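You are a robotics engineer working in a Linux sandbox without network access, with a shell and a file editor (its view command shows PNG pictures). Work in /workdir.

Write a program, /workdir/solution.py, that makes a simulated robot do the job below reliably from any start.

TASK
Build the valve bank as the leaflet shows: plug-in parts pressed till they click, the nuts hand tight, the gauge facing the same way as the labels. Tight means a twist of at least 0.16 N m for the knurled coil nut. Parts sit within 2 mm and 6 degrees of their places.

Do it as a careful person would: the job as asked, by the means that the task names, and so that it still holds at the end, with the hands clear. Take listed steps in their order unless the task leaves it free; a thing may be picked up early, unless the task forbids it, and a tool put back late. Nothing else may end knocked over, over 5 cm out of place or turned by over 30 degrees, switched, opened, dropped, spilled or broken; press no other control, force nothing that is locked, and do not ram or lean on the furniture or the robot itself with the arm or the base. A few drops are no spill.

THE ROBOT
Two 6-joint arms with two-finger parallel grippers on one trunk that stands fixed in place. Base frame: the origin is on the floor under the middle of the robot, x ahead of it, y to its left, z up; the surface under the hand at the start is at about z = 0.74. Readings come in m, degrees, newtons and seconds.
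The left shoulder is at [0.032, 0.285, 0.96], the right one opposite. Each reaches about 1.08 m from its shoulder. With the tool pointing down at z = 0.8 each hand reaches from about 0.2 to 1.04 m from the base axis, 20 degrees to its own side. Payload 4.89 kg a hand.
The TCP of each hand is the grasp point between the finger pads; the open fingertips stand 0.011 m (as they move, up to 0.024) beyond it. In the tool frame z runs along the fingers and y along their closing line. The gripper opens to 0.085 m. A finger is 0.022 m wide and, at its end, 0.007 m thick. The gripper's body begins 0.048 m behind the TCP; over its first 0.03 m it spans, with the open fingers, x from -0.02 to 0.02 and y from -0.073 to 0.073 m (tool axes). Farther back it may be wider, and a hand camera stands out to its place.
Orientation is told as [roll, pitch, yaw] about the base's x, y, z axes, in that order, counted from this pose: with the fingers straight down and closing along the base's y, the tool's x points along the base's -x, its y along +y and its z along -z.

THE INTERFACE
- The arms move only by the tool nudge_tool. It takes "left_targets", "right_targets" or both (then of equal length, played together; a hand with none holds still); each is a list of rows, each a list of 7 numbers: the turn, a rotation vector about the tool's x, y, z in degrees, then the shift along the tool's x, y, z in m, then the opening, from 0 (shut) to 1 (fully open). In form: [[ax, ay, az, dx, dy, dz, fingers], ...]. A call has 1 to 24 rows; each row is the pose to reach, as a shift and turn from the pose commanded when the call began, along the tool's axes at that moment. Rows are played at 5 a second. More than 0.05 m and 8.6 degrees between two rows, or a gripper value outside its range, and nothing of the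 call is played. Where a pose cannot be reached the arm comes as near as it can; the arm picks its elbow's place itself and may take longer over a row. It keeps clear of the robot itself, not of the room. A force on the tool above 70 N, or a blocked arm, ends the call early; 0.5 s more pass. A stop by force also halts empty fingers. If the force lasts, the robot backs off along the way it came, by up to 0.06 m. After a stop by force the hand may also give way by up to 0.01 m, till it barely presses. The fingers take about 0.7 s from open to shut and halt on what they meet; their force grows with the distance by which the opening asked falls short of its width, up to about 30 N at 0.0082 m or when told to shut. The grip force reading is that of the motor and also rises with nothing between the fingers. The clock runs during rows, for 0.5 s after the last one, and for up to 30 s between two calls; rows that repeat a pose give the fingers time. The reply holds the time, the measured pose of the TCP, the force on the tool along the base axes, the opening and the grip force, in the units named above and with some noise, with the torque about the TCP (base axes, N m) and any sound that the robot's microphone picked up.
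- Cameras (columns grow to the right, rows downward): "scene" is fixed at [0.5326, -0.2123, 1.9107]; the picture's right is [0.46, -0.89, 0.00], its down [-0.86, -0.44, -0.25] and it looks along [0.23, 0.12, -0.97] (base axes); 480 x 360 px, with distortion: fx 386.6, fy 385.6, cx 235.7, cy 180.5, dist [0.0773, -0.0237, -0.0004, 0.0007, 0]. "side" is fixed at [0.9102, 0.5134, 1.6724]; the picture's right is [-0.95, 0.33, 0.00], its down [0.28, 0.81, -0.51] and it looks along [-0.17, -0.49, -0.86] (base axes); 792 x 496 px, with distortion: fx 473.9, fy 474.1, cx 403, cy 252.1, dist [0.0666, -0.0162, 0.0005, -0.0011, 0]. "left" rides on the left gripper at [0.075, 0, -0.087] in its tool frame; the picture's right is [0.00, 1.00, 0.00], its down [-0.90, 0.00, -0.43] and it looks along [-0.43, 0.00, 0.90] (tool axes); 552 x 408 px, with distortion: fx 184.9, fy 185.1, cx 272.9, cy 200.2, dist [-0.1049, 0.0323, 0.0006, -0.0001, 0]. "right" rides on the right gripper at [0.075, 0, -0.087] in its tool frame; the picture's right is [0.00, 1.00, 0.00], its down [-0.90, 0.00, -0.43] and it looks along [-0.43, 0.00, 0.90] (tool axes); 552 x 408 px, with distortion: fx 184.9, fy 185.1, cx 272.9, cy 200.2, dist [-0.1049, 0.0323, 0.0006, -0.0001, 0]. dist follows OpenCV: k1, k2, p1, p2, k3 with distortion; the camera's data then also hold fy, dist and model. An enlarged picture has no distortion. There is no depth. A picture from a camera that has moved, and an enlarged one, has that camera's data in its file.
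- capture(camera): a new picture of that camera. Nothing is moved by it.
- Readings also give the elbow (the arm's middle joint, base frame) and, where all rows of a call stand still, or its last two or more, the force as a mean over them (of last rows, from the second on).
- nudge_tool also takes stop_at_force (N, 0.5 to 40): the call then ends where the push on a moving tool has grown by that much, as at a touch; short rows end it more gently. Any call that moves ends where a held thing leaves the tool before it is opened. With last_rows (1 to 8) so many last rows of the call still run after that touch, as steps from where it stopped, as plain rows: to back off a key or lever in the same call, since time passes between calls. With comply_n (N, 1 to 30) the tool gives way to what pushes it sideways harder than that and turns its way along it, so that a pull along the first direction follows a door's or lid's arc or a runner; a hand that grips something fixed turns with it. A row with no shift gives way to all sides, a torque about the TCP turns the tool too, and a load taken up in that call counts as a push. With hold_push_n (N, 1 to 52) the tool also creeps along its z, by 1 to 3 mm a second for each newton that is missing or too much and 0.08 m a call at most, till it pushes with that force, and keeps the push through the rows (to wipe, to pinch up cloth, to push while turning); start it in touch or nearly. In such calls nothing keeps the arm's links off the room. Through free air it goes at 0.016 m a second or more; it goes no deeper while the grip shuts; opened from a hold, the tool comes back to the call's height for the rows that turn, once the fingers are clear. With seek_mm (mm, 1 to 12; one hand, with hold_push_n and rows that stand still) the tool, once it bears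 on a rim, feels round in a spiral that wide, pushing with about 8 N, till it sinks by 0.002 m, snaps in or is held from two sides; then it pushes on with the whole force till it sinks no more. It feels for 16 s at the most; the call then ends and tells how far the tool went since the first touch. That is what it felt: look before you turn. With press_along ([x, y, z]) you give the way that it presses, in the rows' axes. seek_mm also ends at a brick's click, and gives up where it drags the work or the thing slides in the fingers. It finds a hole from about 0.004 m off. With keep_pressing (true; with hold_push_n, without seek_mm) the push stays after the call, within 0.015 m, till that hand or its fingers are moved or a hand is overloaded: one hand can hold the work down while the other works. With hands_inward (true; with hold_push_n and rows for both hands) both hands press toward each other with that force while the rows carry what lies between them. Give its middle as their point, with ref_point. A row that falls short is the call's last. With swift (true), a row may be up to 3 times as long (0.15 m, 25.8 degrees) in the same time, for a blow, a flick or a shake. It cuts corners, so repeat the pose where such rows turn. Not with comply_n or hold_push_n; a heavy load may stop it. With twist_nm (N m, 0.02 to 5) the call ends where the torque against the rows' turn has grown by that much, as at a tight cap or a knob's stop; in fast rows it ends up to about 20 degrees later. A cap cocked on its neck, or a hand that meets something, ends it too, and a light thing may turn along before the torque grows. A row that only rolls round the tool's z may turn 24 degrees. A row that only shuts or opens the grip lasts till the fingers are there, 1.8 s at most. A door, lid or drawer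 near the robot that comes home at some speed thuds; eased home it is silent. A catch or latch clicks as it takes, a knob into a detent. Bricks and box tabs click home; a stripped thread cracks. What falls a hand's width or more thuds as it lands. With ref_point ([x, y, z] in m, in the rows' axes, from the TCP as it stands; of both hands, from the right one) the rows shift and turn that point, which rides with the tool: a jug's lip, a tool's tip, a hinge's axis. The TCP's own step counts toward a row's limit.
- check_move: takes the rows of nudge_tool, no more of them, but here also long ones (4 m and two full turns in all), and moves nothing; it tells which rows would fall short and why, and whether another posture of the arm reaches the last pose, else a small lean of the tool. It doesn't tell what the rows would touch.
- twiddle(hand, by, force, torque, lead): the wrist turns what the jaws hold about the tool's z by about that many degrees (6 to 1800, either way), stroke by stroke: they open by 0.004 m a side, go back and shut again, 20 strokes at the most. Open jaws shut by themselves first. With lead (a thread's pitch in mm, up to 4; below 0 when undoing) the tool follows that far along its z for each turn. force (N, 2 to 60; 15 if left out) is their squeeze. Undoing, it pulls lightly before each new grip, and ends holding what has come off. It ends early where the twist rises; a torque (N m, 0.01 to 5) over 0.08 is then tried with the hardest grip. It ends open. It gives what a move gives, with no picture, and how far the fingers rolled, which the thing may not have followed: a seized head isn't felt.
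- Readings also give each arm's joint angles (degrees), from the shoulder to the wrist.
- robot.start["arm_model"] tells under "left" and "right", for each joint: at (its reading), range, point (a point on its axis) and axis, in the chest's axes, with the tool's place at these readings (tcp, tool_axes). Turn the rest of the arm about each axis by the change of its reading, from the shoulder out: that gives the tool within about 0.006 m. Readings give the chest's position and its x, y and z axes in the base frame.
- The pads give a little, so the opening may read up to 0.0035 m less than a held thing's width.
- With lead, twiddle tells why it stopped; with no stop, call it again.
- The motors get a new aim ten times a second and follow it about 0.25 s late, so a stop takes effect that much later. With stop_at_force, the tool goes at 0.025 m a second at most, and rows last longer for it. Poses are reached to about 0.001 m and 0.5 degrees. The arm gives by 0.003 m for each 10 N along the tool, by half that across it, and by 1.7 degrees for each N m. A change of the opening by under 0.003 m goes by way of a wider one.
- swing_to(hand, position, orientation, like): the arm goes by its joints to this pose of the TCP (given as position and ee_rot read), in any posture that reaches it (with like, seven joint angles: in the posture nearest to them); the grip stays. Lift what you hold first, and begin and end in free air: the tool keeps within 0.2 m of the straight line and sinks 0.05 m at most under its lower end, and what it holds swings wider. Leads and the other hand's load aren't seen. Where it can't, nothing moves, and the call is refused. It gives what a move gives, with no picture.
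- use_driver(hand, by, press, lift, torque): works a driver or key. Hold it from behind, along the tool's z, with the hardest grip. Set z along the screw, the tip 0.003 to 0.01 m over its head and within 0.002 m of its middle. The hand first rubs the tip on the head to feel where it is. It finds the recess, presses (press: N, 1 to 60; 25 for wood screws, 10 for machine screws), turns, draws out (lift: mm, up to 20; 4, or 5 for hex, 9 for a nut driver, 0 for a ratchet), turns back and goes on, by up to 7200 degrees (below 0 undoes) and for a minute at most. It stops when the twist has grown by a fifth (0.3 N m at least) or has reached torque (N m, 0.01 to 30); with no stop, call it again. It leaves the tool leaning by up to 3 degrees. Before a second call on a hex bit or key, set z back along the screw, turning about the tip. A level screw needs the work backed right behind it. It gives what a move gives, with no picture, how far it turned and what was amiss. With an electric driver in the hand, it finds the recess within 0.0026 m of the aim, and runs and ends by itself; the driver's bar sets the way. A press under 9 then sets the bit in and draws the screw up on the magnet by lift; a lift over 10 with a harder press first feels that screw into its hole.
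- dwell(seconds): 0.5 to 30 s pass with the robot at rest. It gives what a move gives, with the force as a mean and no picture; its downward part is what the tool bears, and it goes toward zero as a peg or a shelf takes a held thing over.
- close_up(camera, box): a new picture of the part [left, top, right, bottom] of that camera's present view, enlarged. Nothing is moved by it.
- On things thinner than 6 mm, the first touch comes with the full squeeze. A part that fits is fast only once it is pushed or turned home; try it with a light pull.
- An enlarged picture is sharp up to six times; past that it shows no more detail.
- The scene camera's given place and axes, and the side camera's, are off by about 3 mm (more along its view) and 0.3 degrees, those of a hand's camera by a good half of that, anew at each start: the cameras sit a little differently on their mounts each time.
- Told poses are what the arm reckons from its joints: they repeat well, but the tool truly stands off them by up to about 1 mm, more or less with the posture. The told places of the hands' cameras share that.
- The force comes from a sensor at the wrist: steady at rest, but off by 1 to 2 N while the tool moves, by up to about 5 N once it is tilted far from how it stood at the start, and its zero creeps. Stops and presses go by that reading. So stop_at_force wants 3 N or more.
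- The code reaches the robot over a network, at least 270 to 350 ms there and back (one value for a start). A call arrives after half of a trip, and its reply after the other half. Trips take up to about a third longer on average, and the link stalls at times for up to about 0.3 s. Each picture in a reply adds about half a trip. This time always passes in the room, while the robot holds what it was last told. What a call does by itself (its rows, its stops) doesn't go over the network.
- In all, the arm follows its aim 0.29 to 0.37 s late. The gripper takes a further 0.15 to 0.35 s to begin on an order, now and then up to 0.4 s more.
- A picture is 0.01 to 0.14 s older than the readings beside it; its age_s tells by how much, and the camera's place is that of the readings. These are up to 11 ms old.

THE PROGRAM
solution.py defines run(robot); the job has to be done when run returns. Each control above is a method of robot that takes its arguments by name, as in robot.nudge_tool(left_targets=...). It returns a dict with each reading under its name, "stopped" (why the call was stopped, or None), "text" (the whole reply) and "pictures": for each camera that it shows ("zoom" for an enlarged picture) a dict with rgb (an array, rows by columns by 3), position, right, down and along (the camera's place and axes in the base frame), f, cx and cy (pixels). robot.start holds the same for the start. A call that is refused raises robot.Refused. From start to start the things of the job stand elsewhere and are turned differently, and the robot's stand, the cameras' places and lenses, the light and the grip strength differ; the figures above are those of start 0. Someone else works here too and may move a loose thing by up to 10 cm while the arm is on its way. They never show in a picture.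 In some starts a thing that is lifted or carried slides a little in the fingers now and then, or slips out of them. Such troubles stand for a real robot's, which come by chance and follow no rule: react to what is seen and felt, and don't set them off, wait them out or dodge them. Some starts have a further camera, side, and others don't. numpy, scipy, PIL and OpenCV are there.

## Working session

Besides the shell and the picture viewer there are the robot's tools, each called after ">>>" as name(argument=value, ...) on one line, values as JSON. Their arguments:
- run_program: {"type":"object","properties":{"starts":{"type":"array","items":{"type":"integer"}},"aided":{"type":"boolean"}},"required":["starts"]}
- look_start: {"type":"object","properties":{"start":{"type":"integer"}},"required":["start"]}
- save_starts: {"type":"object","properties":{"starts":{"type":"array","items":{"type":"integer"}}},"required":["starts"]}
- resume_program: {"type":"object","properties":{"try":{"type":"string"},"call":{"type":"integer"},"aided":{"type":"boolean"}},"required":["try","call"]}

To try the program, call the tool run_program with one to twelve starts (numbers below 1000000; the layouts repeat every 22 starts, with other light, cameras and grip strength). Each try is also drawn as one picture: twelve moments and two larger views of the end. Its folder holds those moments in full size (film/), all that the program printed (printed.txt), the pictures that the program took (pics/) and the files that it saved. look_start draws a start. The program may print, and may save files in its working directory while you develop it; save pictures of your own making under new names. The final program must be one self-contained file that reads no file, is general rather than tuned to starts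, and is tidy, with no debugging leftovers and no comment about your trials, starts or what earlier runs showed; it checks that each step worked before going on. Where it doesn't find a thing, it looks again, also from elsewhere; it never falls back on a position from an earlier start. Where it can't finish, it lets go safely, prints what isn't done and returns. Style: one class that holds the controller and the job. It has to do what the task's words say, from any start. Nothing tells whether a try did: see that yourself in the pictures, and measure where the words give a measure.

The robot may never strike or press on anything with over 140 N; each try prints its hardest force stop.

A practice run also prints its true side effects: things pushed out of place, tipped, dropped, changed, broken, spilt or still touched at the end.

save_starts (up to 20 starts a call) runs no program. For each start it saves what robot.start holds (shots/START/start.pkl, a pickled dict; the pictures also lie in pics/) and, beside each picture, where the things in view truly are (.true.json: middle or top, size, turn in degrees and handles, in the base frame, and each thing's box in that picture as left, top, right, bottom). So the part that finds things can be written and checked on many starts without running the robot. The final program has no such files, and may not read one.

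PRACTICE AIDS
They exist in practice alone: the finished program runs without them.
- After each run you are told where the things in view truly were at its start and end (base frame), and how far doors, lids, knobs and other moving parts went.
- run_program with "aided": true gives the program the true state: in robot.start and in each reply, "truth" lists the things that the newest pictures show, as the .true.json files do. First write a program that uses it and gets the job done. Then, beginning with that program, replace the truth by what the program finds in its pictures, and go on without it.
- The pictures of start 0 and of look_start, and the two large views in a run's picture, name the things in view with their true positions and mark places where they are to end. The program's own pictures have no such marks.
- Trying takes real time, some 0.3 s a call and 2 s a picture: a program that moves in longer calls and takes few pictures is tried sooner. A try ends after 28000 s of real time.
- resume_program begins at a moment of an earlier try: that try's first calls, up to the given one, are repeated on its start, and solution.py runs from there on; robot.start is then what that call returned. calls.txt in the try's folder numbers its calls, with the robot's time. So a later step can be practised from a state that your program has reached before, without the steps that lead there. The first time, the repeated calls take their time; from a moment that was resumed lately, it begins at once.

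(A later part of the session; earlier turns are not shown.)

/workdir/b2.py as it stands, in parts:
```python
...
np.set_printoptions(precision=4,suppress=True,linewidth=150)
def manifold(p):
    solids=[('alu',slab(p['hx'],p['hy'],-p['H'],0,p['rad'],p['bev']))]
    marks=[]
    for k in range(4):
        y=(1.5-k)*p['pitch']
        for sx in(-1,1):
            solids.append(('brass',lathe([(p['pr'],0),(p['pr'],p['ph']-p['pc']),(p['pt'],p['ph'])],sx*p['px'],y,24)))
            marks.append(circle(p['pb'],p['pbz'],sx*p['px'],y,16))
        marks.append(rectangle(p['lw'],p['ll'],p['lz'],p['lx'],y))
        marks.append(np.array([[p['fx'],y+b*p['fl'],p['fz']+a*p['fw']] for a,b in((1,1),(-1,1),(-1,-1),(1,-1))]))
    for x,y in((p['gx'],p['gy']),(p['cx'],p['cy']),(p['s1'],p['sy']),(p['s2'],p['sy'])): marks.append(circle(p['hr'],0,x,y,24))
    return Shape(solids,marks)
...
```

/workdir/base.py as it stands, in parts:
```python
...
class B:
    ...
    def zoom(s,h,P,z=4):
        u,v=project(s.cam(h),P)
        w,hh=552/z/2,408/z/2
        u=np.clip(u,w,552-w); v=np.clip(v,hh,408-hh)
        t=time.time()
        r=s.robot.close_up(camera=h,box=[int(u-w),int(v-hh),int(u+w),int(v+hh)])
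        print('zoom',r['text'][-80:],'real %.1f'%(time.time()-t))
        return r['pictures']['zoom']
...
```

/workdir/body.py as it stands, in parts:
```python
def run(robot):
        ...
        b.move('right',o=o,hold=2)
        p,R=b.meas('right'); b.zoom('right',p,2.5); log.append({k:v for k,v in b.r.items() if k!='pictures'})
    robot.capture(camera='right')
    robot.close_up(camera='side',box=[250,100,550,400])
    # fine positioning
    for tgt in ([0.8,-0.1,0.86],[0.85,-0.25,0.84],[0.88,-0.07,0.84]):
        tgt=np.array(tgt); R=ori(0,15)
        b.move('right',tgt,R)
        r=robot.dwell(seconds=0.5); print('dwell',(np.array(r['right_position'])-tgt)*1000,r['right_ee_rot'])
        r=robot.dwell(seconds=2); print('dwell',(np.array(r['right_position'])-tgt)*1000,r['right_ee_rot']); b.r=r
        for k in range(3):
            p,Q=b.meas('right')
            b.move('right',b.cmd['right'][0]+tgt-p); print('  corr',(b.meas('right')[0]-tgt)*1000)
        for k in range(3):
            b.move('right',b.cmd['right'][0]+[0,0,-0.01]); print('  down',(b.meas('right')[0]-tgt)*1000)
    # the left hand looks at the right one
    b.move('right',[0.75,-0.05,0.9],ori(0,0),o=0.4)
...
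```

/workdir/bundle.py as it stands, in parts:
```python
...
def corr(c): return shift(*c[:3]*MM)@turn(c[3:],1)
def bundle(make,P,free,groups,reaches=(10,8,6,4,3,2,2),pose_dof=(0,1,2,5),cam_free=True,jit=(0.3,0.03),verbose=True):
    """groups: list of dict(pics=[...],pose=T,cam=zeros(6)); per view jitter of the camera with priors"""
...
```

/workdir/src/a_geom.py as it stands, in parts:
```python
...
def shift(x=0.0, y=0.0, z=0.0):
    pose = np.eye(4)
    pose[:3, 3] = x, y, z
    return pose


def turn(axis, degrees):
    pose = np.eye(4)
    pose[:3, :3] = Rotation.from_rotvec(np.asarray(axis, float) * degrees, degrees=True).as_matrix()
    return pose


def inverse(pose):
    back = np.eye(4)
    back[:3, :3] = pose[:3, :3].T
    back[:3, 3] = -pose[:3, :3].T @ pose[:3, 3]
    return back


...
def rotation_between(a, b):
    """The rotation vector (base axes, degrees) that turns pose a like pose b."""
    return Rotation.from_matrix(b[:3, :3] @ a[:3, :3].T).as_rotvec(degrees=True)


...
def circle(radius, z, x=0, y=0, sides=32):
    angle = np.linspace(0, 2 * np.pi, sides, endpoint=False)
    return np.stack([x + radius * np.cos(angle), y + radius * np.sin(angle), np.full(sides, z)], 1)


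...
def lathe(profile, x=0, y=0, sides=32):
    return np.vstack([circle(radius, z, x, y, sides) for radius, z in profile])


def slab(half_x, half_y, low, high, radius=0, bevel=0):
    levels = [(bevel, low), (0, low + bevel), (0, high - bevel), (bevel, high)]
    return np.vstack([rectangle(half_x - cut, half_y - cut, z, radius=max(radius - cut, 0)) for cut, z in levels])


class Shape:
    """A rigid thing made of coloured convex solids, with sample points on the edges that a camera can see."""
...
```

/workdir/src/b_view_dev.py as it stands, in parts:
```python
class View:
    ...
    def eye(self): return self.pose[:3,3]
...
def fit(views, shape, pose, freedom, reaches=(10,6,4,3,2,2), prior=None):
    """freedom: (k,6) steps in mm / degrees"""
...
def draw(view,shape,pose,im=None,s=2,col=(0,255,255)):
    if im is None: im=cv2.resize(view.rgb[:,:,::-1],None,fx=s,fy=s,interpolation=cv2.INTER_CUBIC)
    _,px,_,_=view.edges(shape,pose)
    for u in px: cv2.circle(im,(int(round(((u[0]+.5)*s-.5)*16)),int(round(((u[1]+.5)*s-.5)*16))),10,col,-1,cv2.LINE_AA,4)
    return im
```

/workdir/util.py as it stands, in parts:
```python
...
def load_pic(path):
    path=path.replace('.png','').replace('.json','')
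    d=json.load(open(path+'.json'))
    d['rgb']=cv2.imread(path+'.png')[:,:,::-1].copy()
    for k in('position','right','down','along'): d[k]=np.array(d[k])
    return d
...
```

View /workdir/v.png

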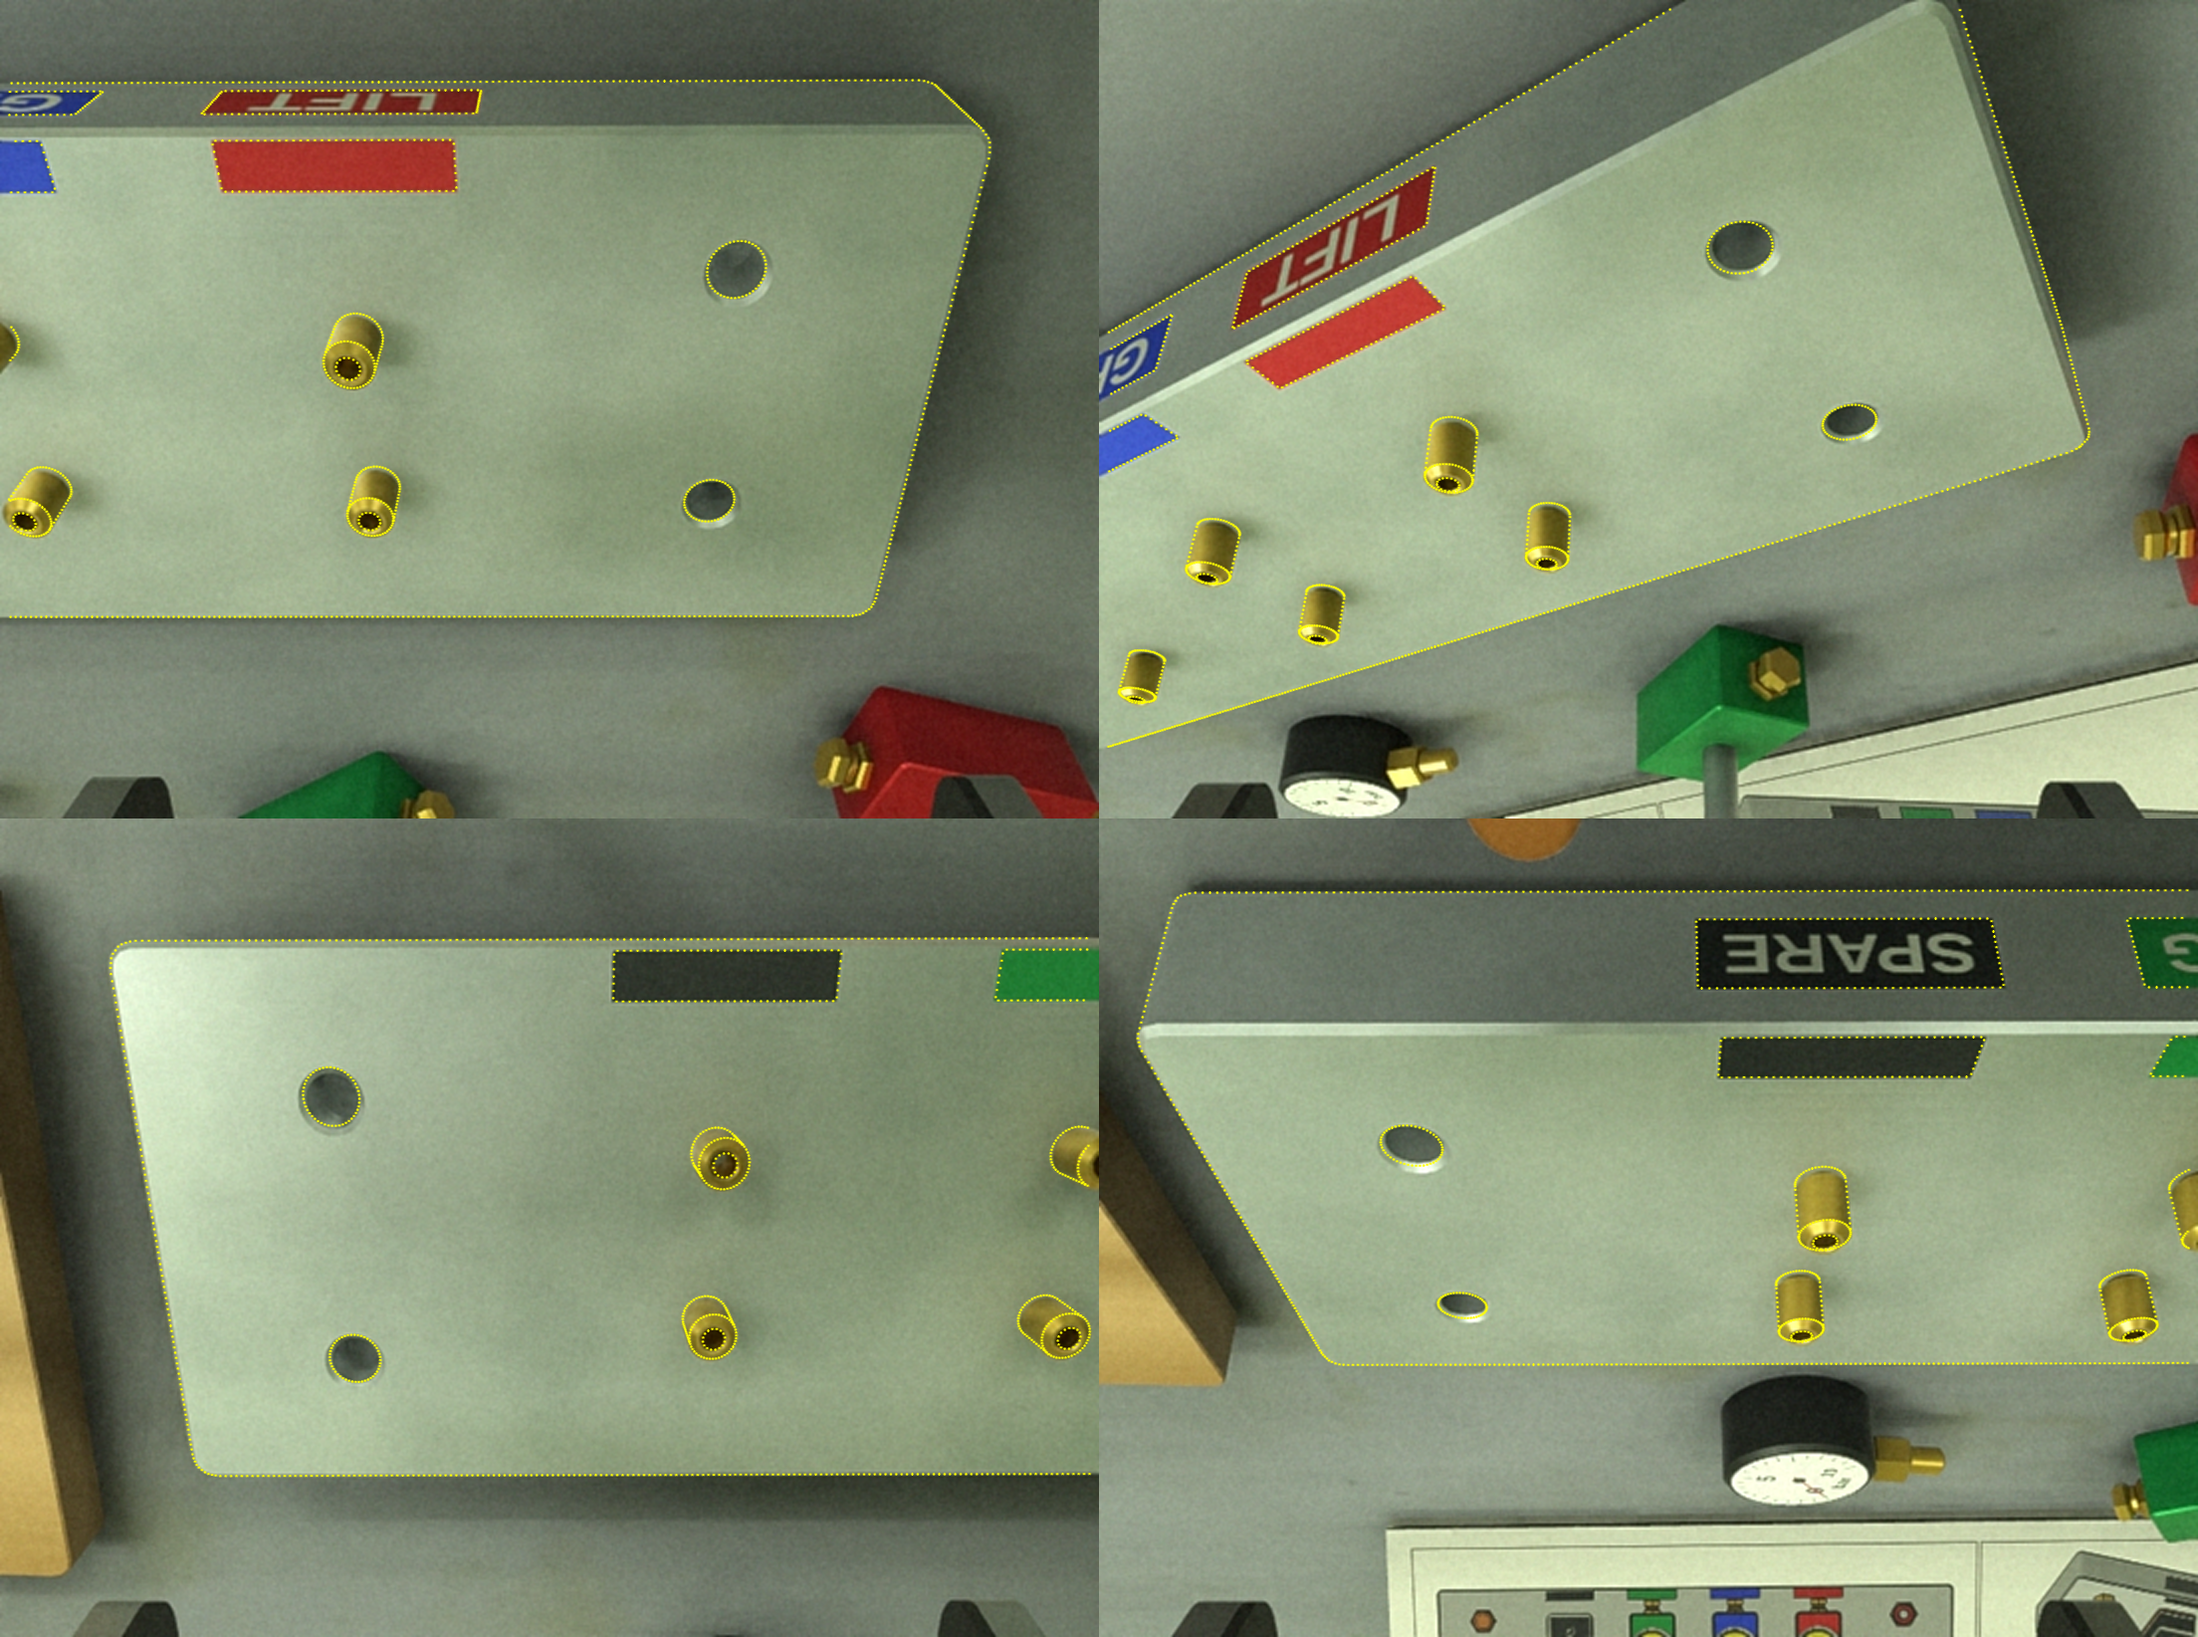

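```bash
cd /workdir; cat > b3.py <<'E'
exec(open('/workdir/bundle.py').read())
np.set_printoptions(precision=4,suppress=True,linewidth=150)
import pickle,sys
cams=pickle.load(open('cams.pkl','rb'))
d='runs/004_start21/pics/'
def alongx(c,z): return c[:,[2,0,1]]+[0,0,z]
def hexa(p,r,lo,hi): return lathe([(r,lo),(r,hi)],sides=6)
def valve(p):
    s=[('body',slab(p['hx'],p['hy'],0,p['h'],p['rad'],p['bev'])),('steel',lathe([(p['r1'],p['h']),(p['r1'],p['z1'])])),('steel',lathe([(p['r2'],p['z1']),(p['r2'],p['z2']-1.5),(p['r2']-1.2,p['z2'])]))]
    for k in(-1,1):
        s.append(('brass',lathe([(p['fr'],k*p['f1']),(p['fr'],k*p['f2'])],sides=6)[:,[2,1,0]]+[0,0,p['fz']]))
        s.append(('brass',lathe([(p['fr'],k*p['hx']),(p['fr'],k*p['f0'])],sides=6)[:,[2,1,0]]+[0,0,p['fz']]))
    return Shape(s)
def block(p): return Shape([('dark',slab(p['hx'],p['hy'],0,p['h'],p['rad'],p['bev']))],[circle(p['sr'],p['h'],k*p['sx'],0,16) for k in(-1,1)])
def gasket(p): return Shape([('orange',slab(p['hx'],p['hy'],0,p['h'],p['rad'],0))],[circle(p['sr'],p['h'],k*p['sx'],0,24) for k in(-1,1)])
def coil(p): return Shape([('dark',lathe([(p['r']-p['b'],0),(p['r'],p['b']),(p['r'],p['h']-p['b']),(p['r']-p['b'],p['h'])])),('steel',lathe([(p['r2'],p['z1']),(p['r2'],p['z2'])]))],[circle(p['sr'],p['h'])])
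def nut(p): return Shape([('yellow',lathe([(p['r']-p['b'],0),(p['r'],p['b']),(p['r'],p['h']-p['b']),(p['r']-p['b'],p['h'])]))],[circle(p['sr'],p['h'])])
def stem(p): return ('brass',lathe([(p['sr']-1,0),(p['sr'],1.2),(p['sr'],p['z1'])]))
def silencer(p): return Shape([stem(p),('brass',hexa(p,p['hr'],p['z1'],p['z2'])),('copper',lathe([(p['r'],p['z2']),(p['r'],p['z3']),(p['rt'],p['z4']-1),(p['rt']-1,p['z4'])]))])
def coupling(p): return Shape([stem(p),('brass',hexa(p,p['hr'],p['z1'],p['z2'])),('steel',lathe([(p['r'],p['z2']),(p['r'],p['z3'])])),('red',lathe([(p['rt'],p['z3']),(p['rt'],p['z4'])]))],[circle(p['b'],p['z4'])])
def gauge(p): return Shape([stem(p),('brass',lathe([(p['hr'],p['z1']),(p['hr'],p['z2'])],sides=6)[:,[1,0,2]] if p['alt'] else hexa(p,p['hr'],p['z1'],p['z2'])),('dark',alongx(lathe([(p['r']-p['b'],-p['t']),(p['r'],-p['t']+p['b']),(p['r'],p['t']-p['b']),(p['r']-p['b'],p['t'])]),p['zc']))],[alongx(circle(p['fr'],-p['t']-0.1),p['zc'])[::-1]])
Z0=0.7405
J={
'valve':(valve,dict(hx=26,hy=15,h=28,rad=2,bev=0.6,r1=5,z1=55,r2=4,z2=67,fr=6,f0=29,f1=32,f2=36,fz=16),['h','hx','hy','r1','z1','r2','z2','fr','fz','f1','f2'],[(['035'],shift(0.988,-0.11,Z0)@turn(Z,33+90),0),(['058','061','064'],shift(0.626,0.209,0.74)@turn(Z,61),None)]),
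'block':(block,dict(hx=26,hy=15,h=16,rad=2,bev=0.6,sr=3,sx=14),['hx','hy','h','sr','sx'],[(['042'],shift(0.994,-0.497,Z0)@turn(Z,116),0)]),
'gasket':(gasket,dict(hx=27,hy=16,h=3,rad=4,sr=4.7,sx=14),['hx','hy','sr','sx','rad'],[(['017','020','022'],shift(0.674,-0.22,0.7575)@turn(Z,-4),0)]),
'coil':(coil,dict(r=15.7,b=1,h=30,r2=16,z1=8,z2=22,sr=5.5),['r','b','h','r2','z1','z2','sr'],[(['025','027'],shift(0.634,0.002,Z0),0)]),
'nut':(nut,dict(r=12.7,b=0.7,h=12,sr=4.2),['r','b','h','sr'],[(['030','032'],shift(0.728,-0.002,Z0),0)]),
'silencer':(silencer,dict(sr=4,z1=11,hr=9.2,z2=18,r=7.5,z3=30,rt=5,z4=42),['sr','z1','hr','z2','r','z3','rt','z4'],[(['052','055'],shift(0.7765,-0.2985,Z0)@turn(Z,-12),0),(['050'],shift(0.7805,-0.497,0.748)@turn(Z,181)@turn(Y,90)@turn(Z,30),0)]),
'coupling':(coupling,dict(sr=4,z1=11,hr=9.2,z2=21,r=7.3,z3=32,rt=7,z4=36,b=3.5),['sr','z1','hr','z2','r','z3','rt','z4','b'],[(['045','047'],shift(0.676,-0.503,Z0)@turn(Z,-65),0)]),
'gauge':(gauge,dict(sr=4,z1=11,hr=7.5,z2=22,r=21,b=1,t=11,zc=42,fr=19,alt=1),['sr','z1','hr','r','b','t','zc','fr'],[(['037','040'],shift(0.973,-0.233,0.7515)@turn(Z,-99)@turn(Y,90)@shift(0,0,-0.0315),0)]),
}
ims=[]
for name in sys.argv[1:]:
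    make,P,free,gs=J[name]
    G=[dict(pics=[load_pic(d+n+'_zoom') for n in ns],pose=T,cam=cams[0] if c==0 else np.zeros(6),dof=(0,1,2,5) if len(ns)>1 else (0,1,5)) for ns,T,c in gs]
    if name=='silencer': G[1]['dof']=(0,1,3,4,5)
    print(name)
    bundle(make,P,[],G,reaches=(25,20,15,10),cam_free=False,verbose=False,jit=(0.5,0.03))
    P=bundle(make,P,free,G,reaches=(10,8,6,4,3,2,2),cam_free=False,verbose=False,jit=(0.3 if name!='valve' else 1,0.03))
    S=make(P)
    for g in G:
        print(g['pose'][:3,3],rotation_between(np.eye(4),g['pose']))
        for v in g['views']: ims.append(draw(v,S,g['pose'])[110:710,250:850])
while len(ims)%4: ims.append(ims[0]*0)
cv2.imwrite('v.png',np.vstack([np.hstack(ims[i:i+4]) for i in range(0,len(ims),4)]))
E
time python3 b3.py valve block gasket coil nut; cp v.png v2.png; python3 b3.py silencer coupling gauge
```

```text
valve
{'hx': 26.0, 'hy': 15.0, 'h': 28.0, 'rad': 2.0, 'bev': 0.6, 'r1': 5.0, 'z1': 55.0, 'r2': 4.0, 'z2': 67.0, 'fr': 6.0, 'f0': 29.0, 'f1': 32.0, 'f2': 36.0, 'fz': 16.0}
{'hx': 26.19, 'hy': 15.02, 'h': 26.18, 'rad': 2.0, 'bev': 0.6, 'r1': 5.04, 'z1': 55.27, 'r2': 4.0, 'z2': 67.63, 'fr': 6.28, 'f0': 29.0, 'f1': 32.7, 'f2': 35.43, 'fz': 15.04}
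[ 0.9892 -0.1078  0.7405] [  0.       0.     123.1942]
[0.626  0.2102 0.7404] [ 0.      0.     61.5467]
block
{'hx': 26.0, 'hy': 15.0, 'h': 16.0, 'rad': 2.0, 'bev': 0.6, 'sr': 3.0, 'sx': 14.0}
{'hx': 26.01, 'hy': 15.0, 'h': 15.67, 'rad': 2.0, 'bev': 0.6, 'sr': 2.94, 'sx': 13.87}
[ 0.994  -0.495   0.7405] [ -0.      -0.     116.4615]
gasket
{'hx': 27.0, 'hy': 16.0, 'h': 3.0, 'rad': 4.0, 'sr': 4.7, 'sx': 14.0}
{'hx': 26.97, 'hy': 15.94, 'h': 3.0, 'rad': 4.14, 'sr': 4.63, 'sx': 14.02}
[ 0.6735 -0.2177  0.7575] [-0.      0.     -3.7944]
coil
{'r': 15.7, 'b': 1.0, 'h': 30.0, 'r2': 16.0, 'z1': 8.0, 'z2': 22.0, 'sr': 5.5}
{'r': 15.99, 'b': -0.11, 'h': 28.21, 'r2': 16.1, 'z1': 7.89, 'z2': 20.25, 'sr': 5.29}
[0.6337 0.0041 0.7413] [-0.     -0.      2.2206]
nut
{'r': 12.7, 'b': 0.7, 'h': 12.0, 'sr': 4.2}
{'r': 12.23, 'b': -1.08, 'h': 10.25, 'sr': 4.16}
[0.7274 0.0006 0.742 ] [ 0.     -0.     -4.8254]
silencer
{'sr': 4.0, 'z1': 11.0, 'hr': 9.2, 'z2': 18.0, 'r': 7.5, 'z3': 30.0, 'rt': 5.0, 'z4': 42.0}
{'sr': 3.87, 'z1': 11.57, 'hr': 9.93, 'z2': 17.78, 'r': 9.0, 'z3': 22.25, 'rt': 6.85, 'z4': 40.52}
[ 0.7819 -0.2968  0.737 ] [ 0.     -0.     39.4177]
[ 0.7789 -0.4962  0.748 ] [ -3.1087 -89.1533  -1.2448]
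coupling
{'sr': 4.0, 'z1': 11.0, 'hr': 9.2, 'z2': 21.0, 'r': 7.3, 'z3': 32.0, 'rt': 7.0, 'z4': 36.0, 'b': 3.5}
{'sr': 3.88, 'z1': 11.33, 'hr': 9.43, 'z2': 19.48, 'r': 7.12, 'z3': 32.09, 'rt': 6.99, 'z4': 35.52, 'b': 3.12}
[ 0.676  -0.501   0.7409] [  0.      -0.     -64.8507]
gauge
{'sr': 4.0, 'z1': 11.0, 'hr': 7.5, 'z2': 22.0, 'r': 21.0, 'b': 1.0, 't': 11.0, 'zc': 42.0, 'fr': 19.0, 'alt': 1.0}
{'sr': 3.05, 'z1': 12.36, 'hr': 7.77, 'z2': 22.0, 'r': 20.91, 'b': 2.36, 't': 11.73, 'zc': 42.87, 'fr': 18.57, 'alt': 1.0}
[ 0.981  -0.1992  0.7514] [ 79.5006  62.054  -79.5006]
real	0m12.289s
user	0m13.434s
sys	0m0.167s
```

View /workdir/v2.png

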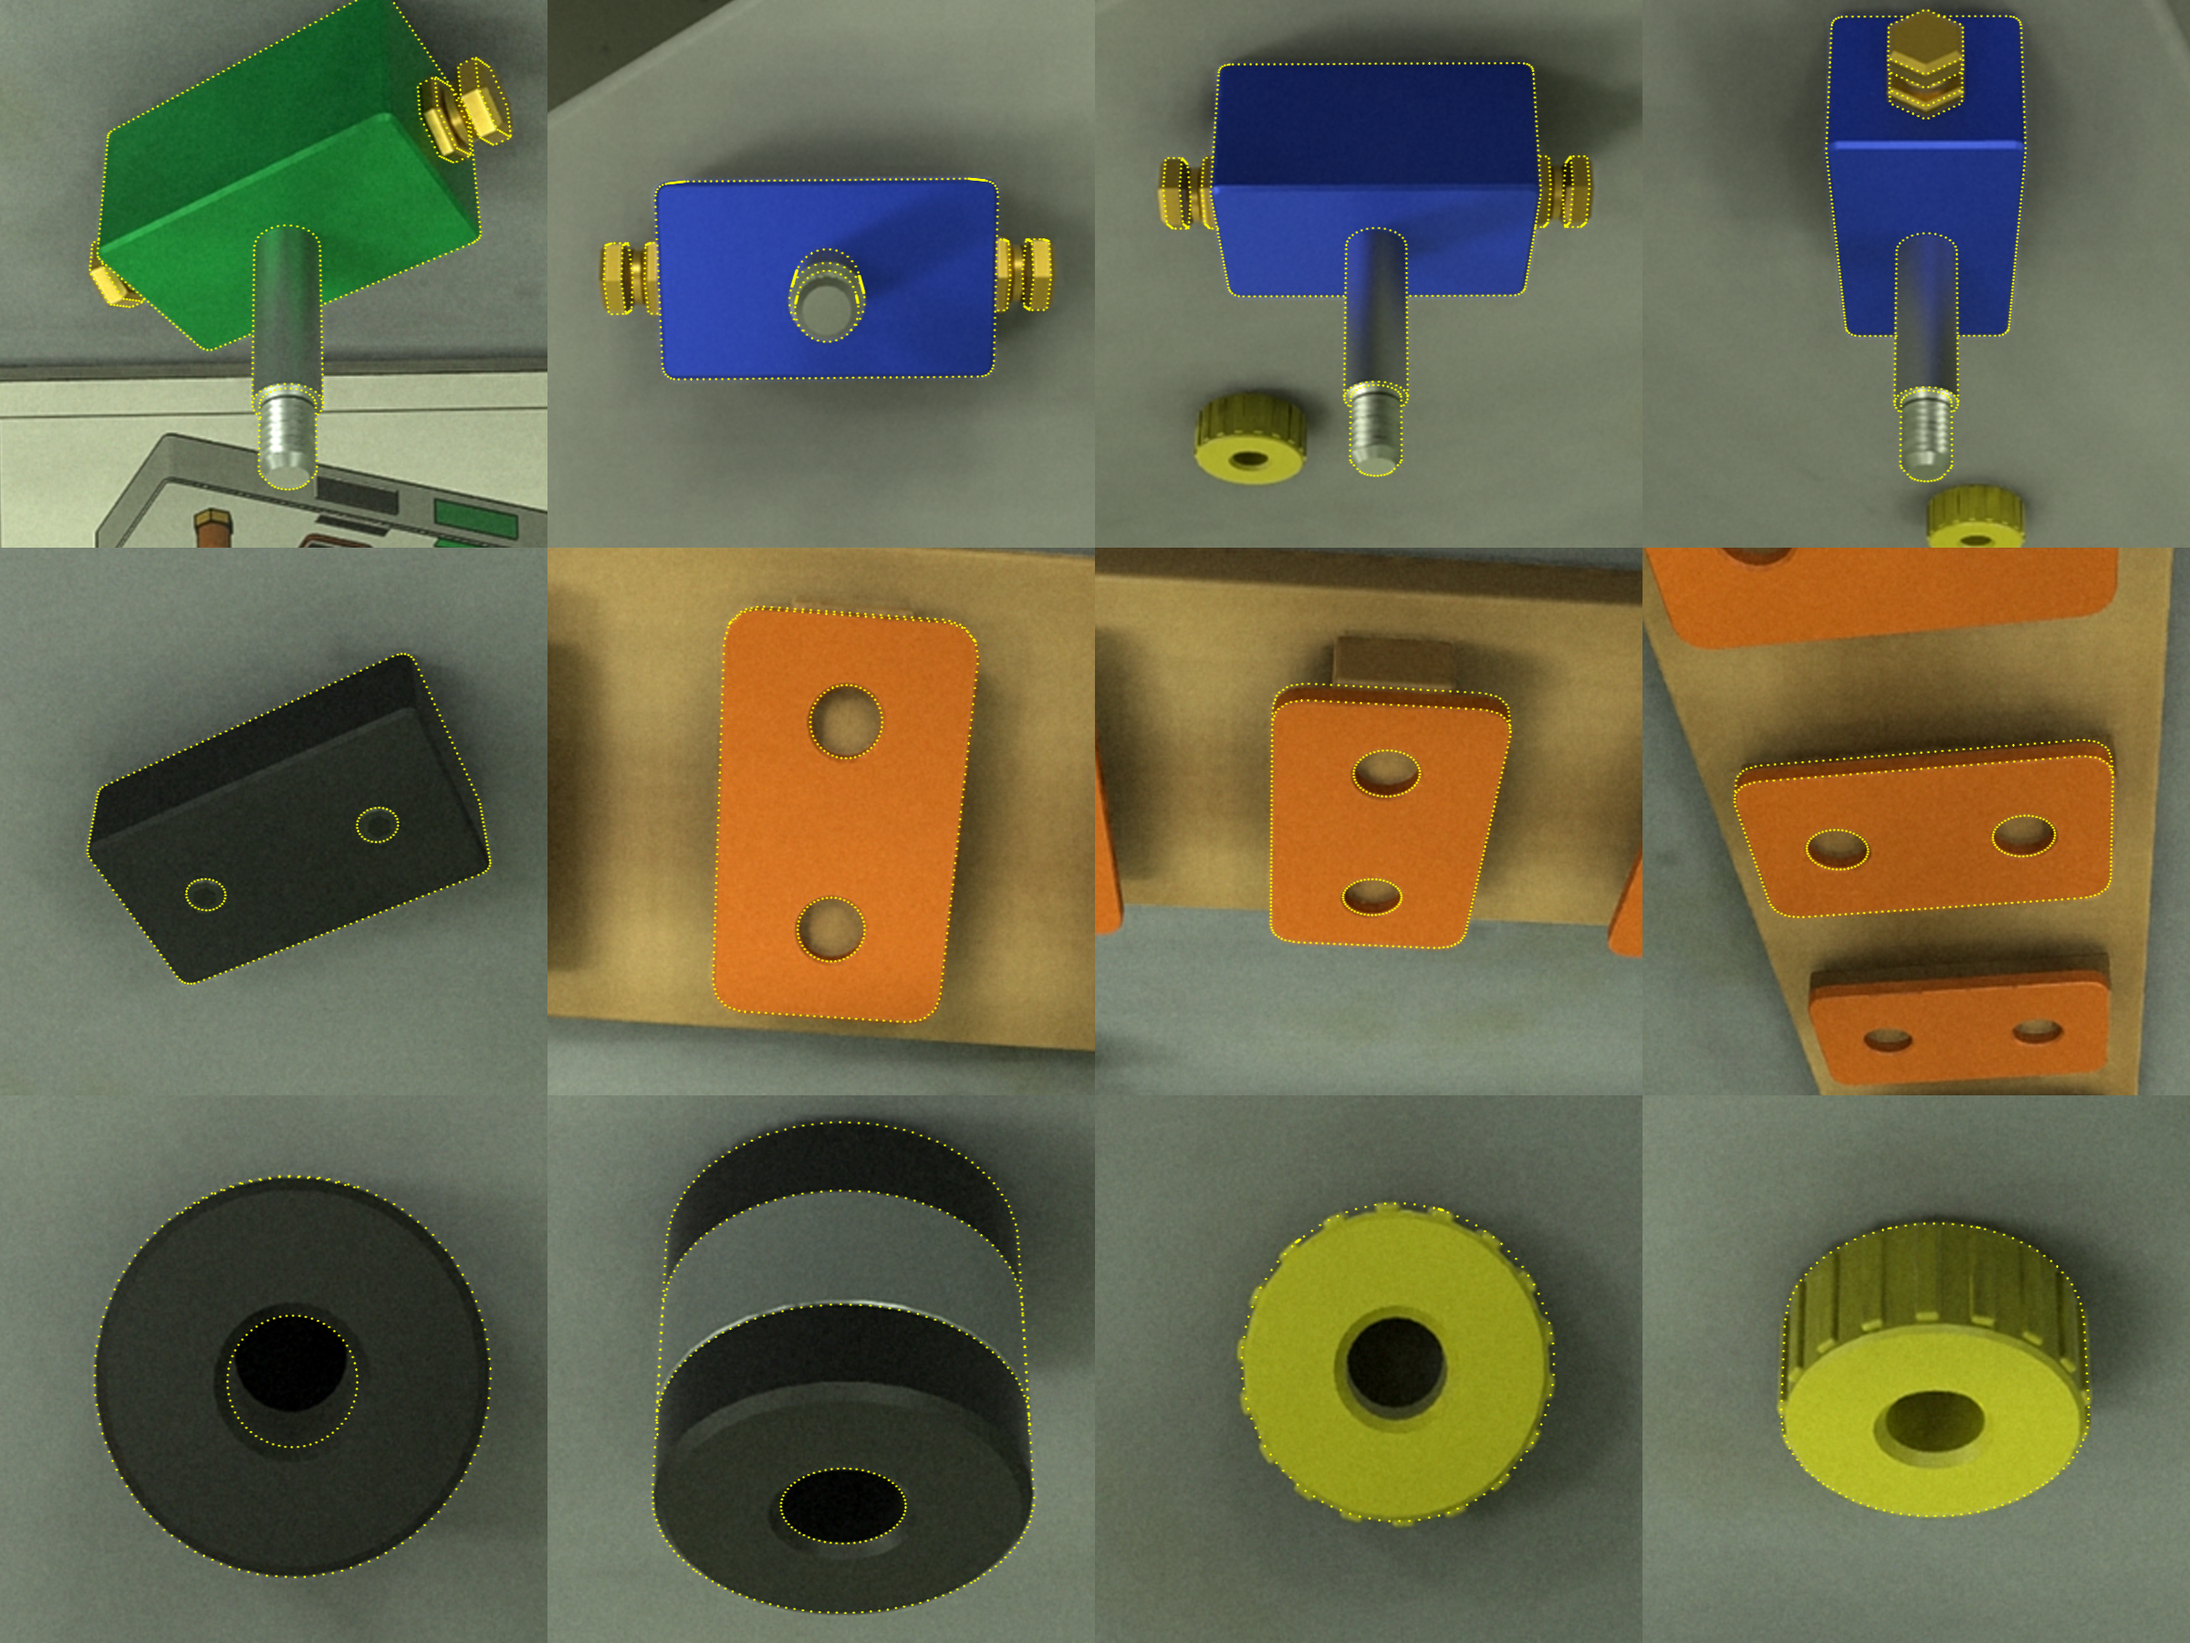

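View /workdir/v.png

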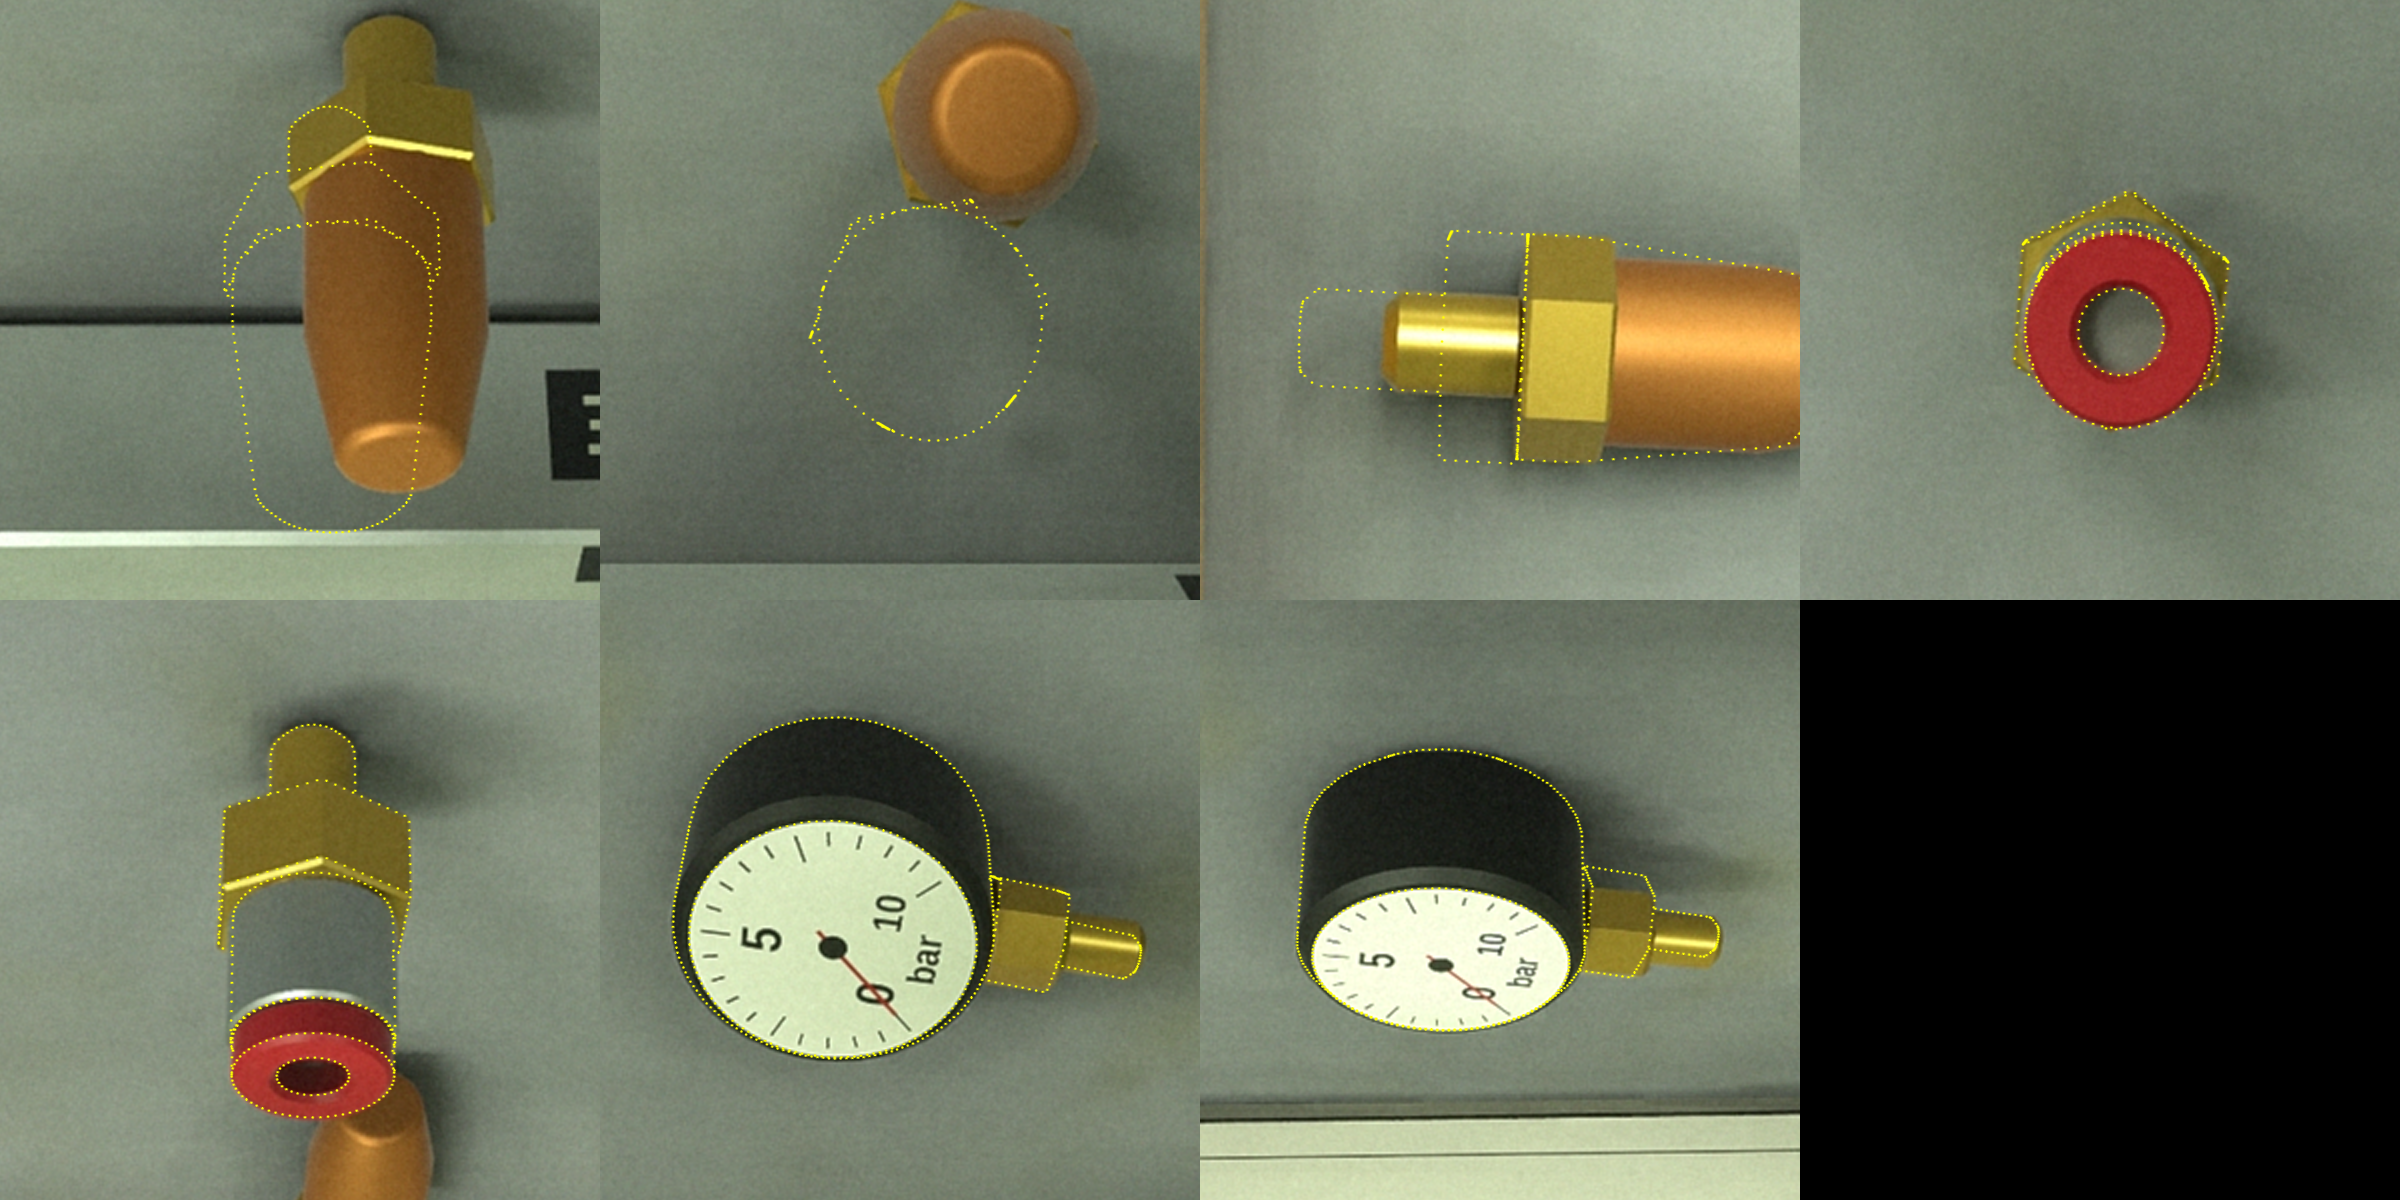

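```bash
cd /workdir; cat > b4.py <<'E'
exec(open('/workdir/bundle.py').read())
np.set_printoptions(precision=4,suppress=True,linewidth=150)
import pickle,sys
src=open('b2.py').read()
exec(src[src.index('def manifold'):src.index('G=[]')])
cams=pickle.load(open('cams.pkl','rb'))
P.update(H=26,bev=0.9,pr=3.9,ph=11,pc=1.5,pt=2.6,fz=-13.1,fw=6.4,hr=4.4,gx=17.4,cx=-24.6,s1=21.4,s2=-22.6)
S=manifold(P)
for n in('005','007','010','012','015'):
    v=View(load_pic(f'runs/004_start21/pics/{n}_zoom'),corr(cams[0]))
    T,q=fit([v],S,shift(0.8495,-0.168,0.7685),np.eye(6)[[0,1,2,5]],reaches=(10,10,6,6,4,3,2,2))
    print(n,T[:3,3],rotation_between(np.eye(4),T),q)
# fingers
MOUNT=np.eye(4)
log=pickle.load(open('runs/005_start21/log.pkl','rb'))
fs=sorted(glob.glob('runs/005_start21/pics/*zoom.png'))
Ms=[]
for r,f in zip(log,fs):
    T=np.eye(4); T[:3,3]=r['right_position']; T[:3,:3]=Rotation.from_euler('xyz',r['right_ee_rot'],degrees=True).as_matrix()@np.diag([-1,1,-1])
    M=inverse(T)@View(load_pic(f)).pose
    Ms.append([*M[:3,3]*1000,*Rotation.from_matrix(M[:3,:3]).as_euler('zyx',degrees=True)])
print(np.array(Ms)); print(np.mean(Ms,0))
E
python3 b4.py
```

```text
005 [ 0.8497 -0.1682  0.7684] [0.     0.     0.0288] {'n': 751, 'inl': 0.8920173297611868, 'rms': 0.39908758292220364, 'cover': 0.948069241011984}
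007 [ 0.8496 -0.1678  0.7686] [0.     0.     0.0838] {'n': 829, 'inl': 0.9179527784148576, 'rms': 0.3046247934918577, 'cover': 0.9806996381182147}
010 [ 0.8496 -0.1681  0.7682] [0.    0.    0.125] {'n': 1795, 'inl': 0.9184652718519306, 'rms': 0.36297818361156403, 'cover': 0.9504178272980501}
012 [ 0.8494 -0.1678  0.7685] [0.     0.     0.0397] {'n': 722, 'inl': 0.9514411686813697, 'rms': 0.3047750011086356, 'cover': 0.9349030470914127}
015 [ 0.8496 -0.168   0.7685] [0.    0.    0.043] {'n': 853, 'inl': 0.8754527594098425, 'rms': 0.32638241981607463, 'cover': 0.9648300117233294}
[[ 75.177    2.0765 -87.4509  89.9238 -25.6605  -0.0761]
 [ 74.1944   1.2181 -87.1654  90.0671 -25.4721  -0.0338]
 [ 75.6448   0.9939 -88.1151  89.9072 -25.5282  -0.178 ]
 [ 74.8064   1.5448 -87.7227  89.9534 -25.4718   0.0006]
 [ 73.6384   1.0082 -87.588   90.1171 -25.4309   0.0711]
 [ 74.43     1.6574 -87.8931  89.8545 -25.503    0.0126]
 [ 74.596    1.4723 -87.7321  89.9271 -25.4486  -0.0341]
 [ 75.0023   1.2691 -87.4     89.908  -25.5119   0.0228]
 [ 74.5897   1.8253 -87.4603  89.9064 -25.4712  -0.066 ]
 [ 74.8882   1.4012 -87.9009  89.9365 -25.5134  -0.0725]
 [ 73.6306   0.0795 -88.2804  90.0434 -25.5159   0.1339]
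 [ 76.163   -0.0284 -88.4118  89.7621 -25.5117  -0.1984]
 [ 76.0968  -1.6308 -87.4157  89.7619 -25.5351  -0.1065]
 [ 75.6742  -0.0902 -87.0155  89.9486 -25.4402   0.1188]
 [ 75.8313   1.6868 -88.7114  90.0224 -25.5558  -0.0968]
 [ 75.3732   1.6193 -87.9191  89.988  -25.55     0.0138]
 [ 75.3732   1.6193 -87.9191  89.9874 -25.55     0.0164]
 [ 75.4717   1.6197 -87.9364  89.9875 -25.5466   0.0164]
 [ 75.4717   1.6197 -87.9364  89.9875 -25.5466   0.0164]
 [ 75.3732   1.6193 -87.9191  89.9874 -25.55     0.0164]]
[ 75.0713   1.1291 -87.7947  89.9489 -25.5157  -0.0211]
```

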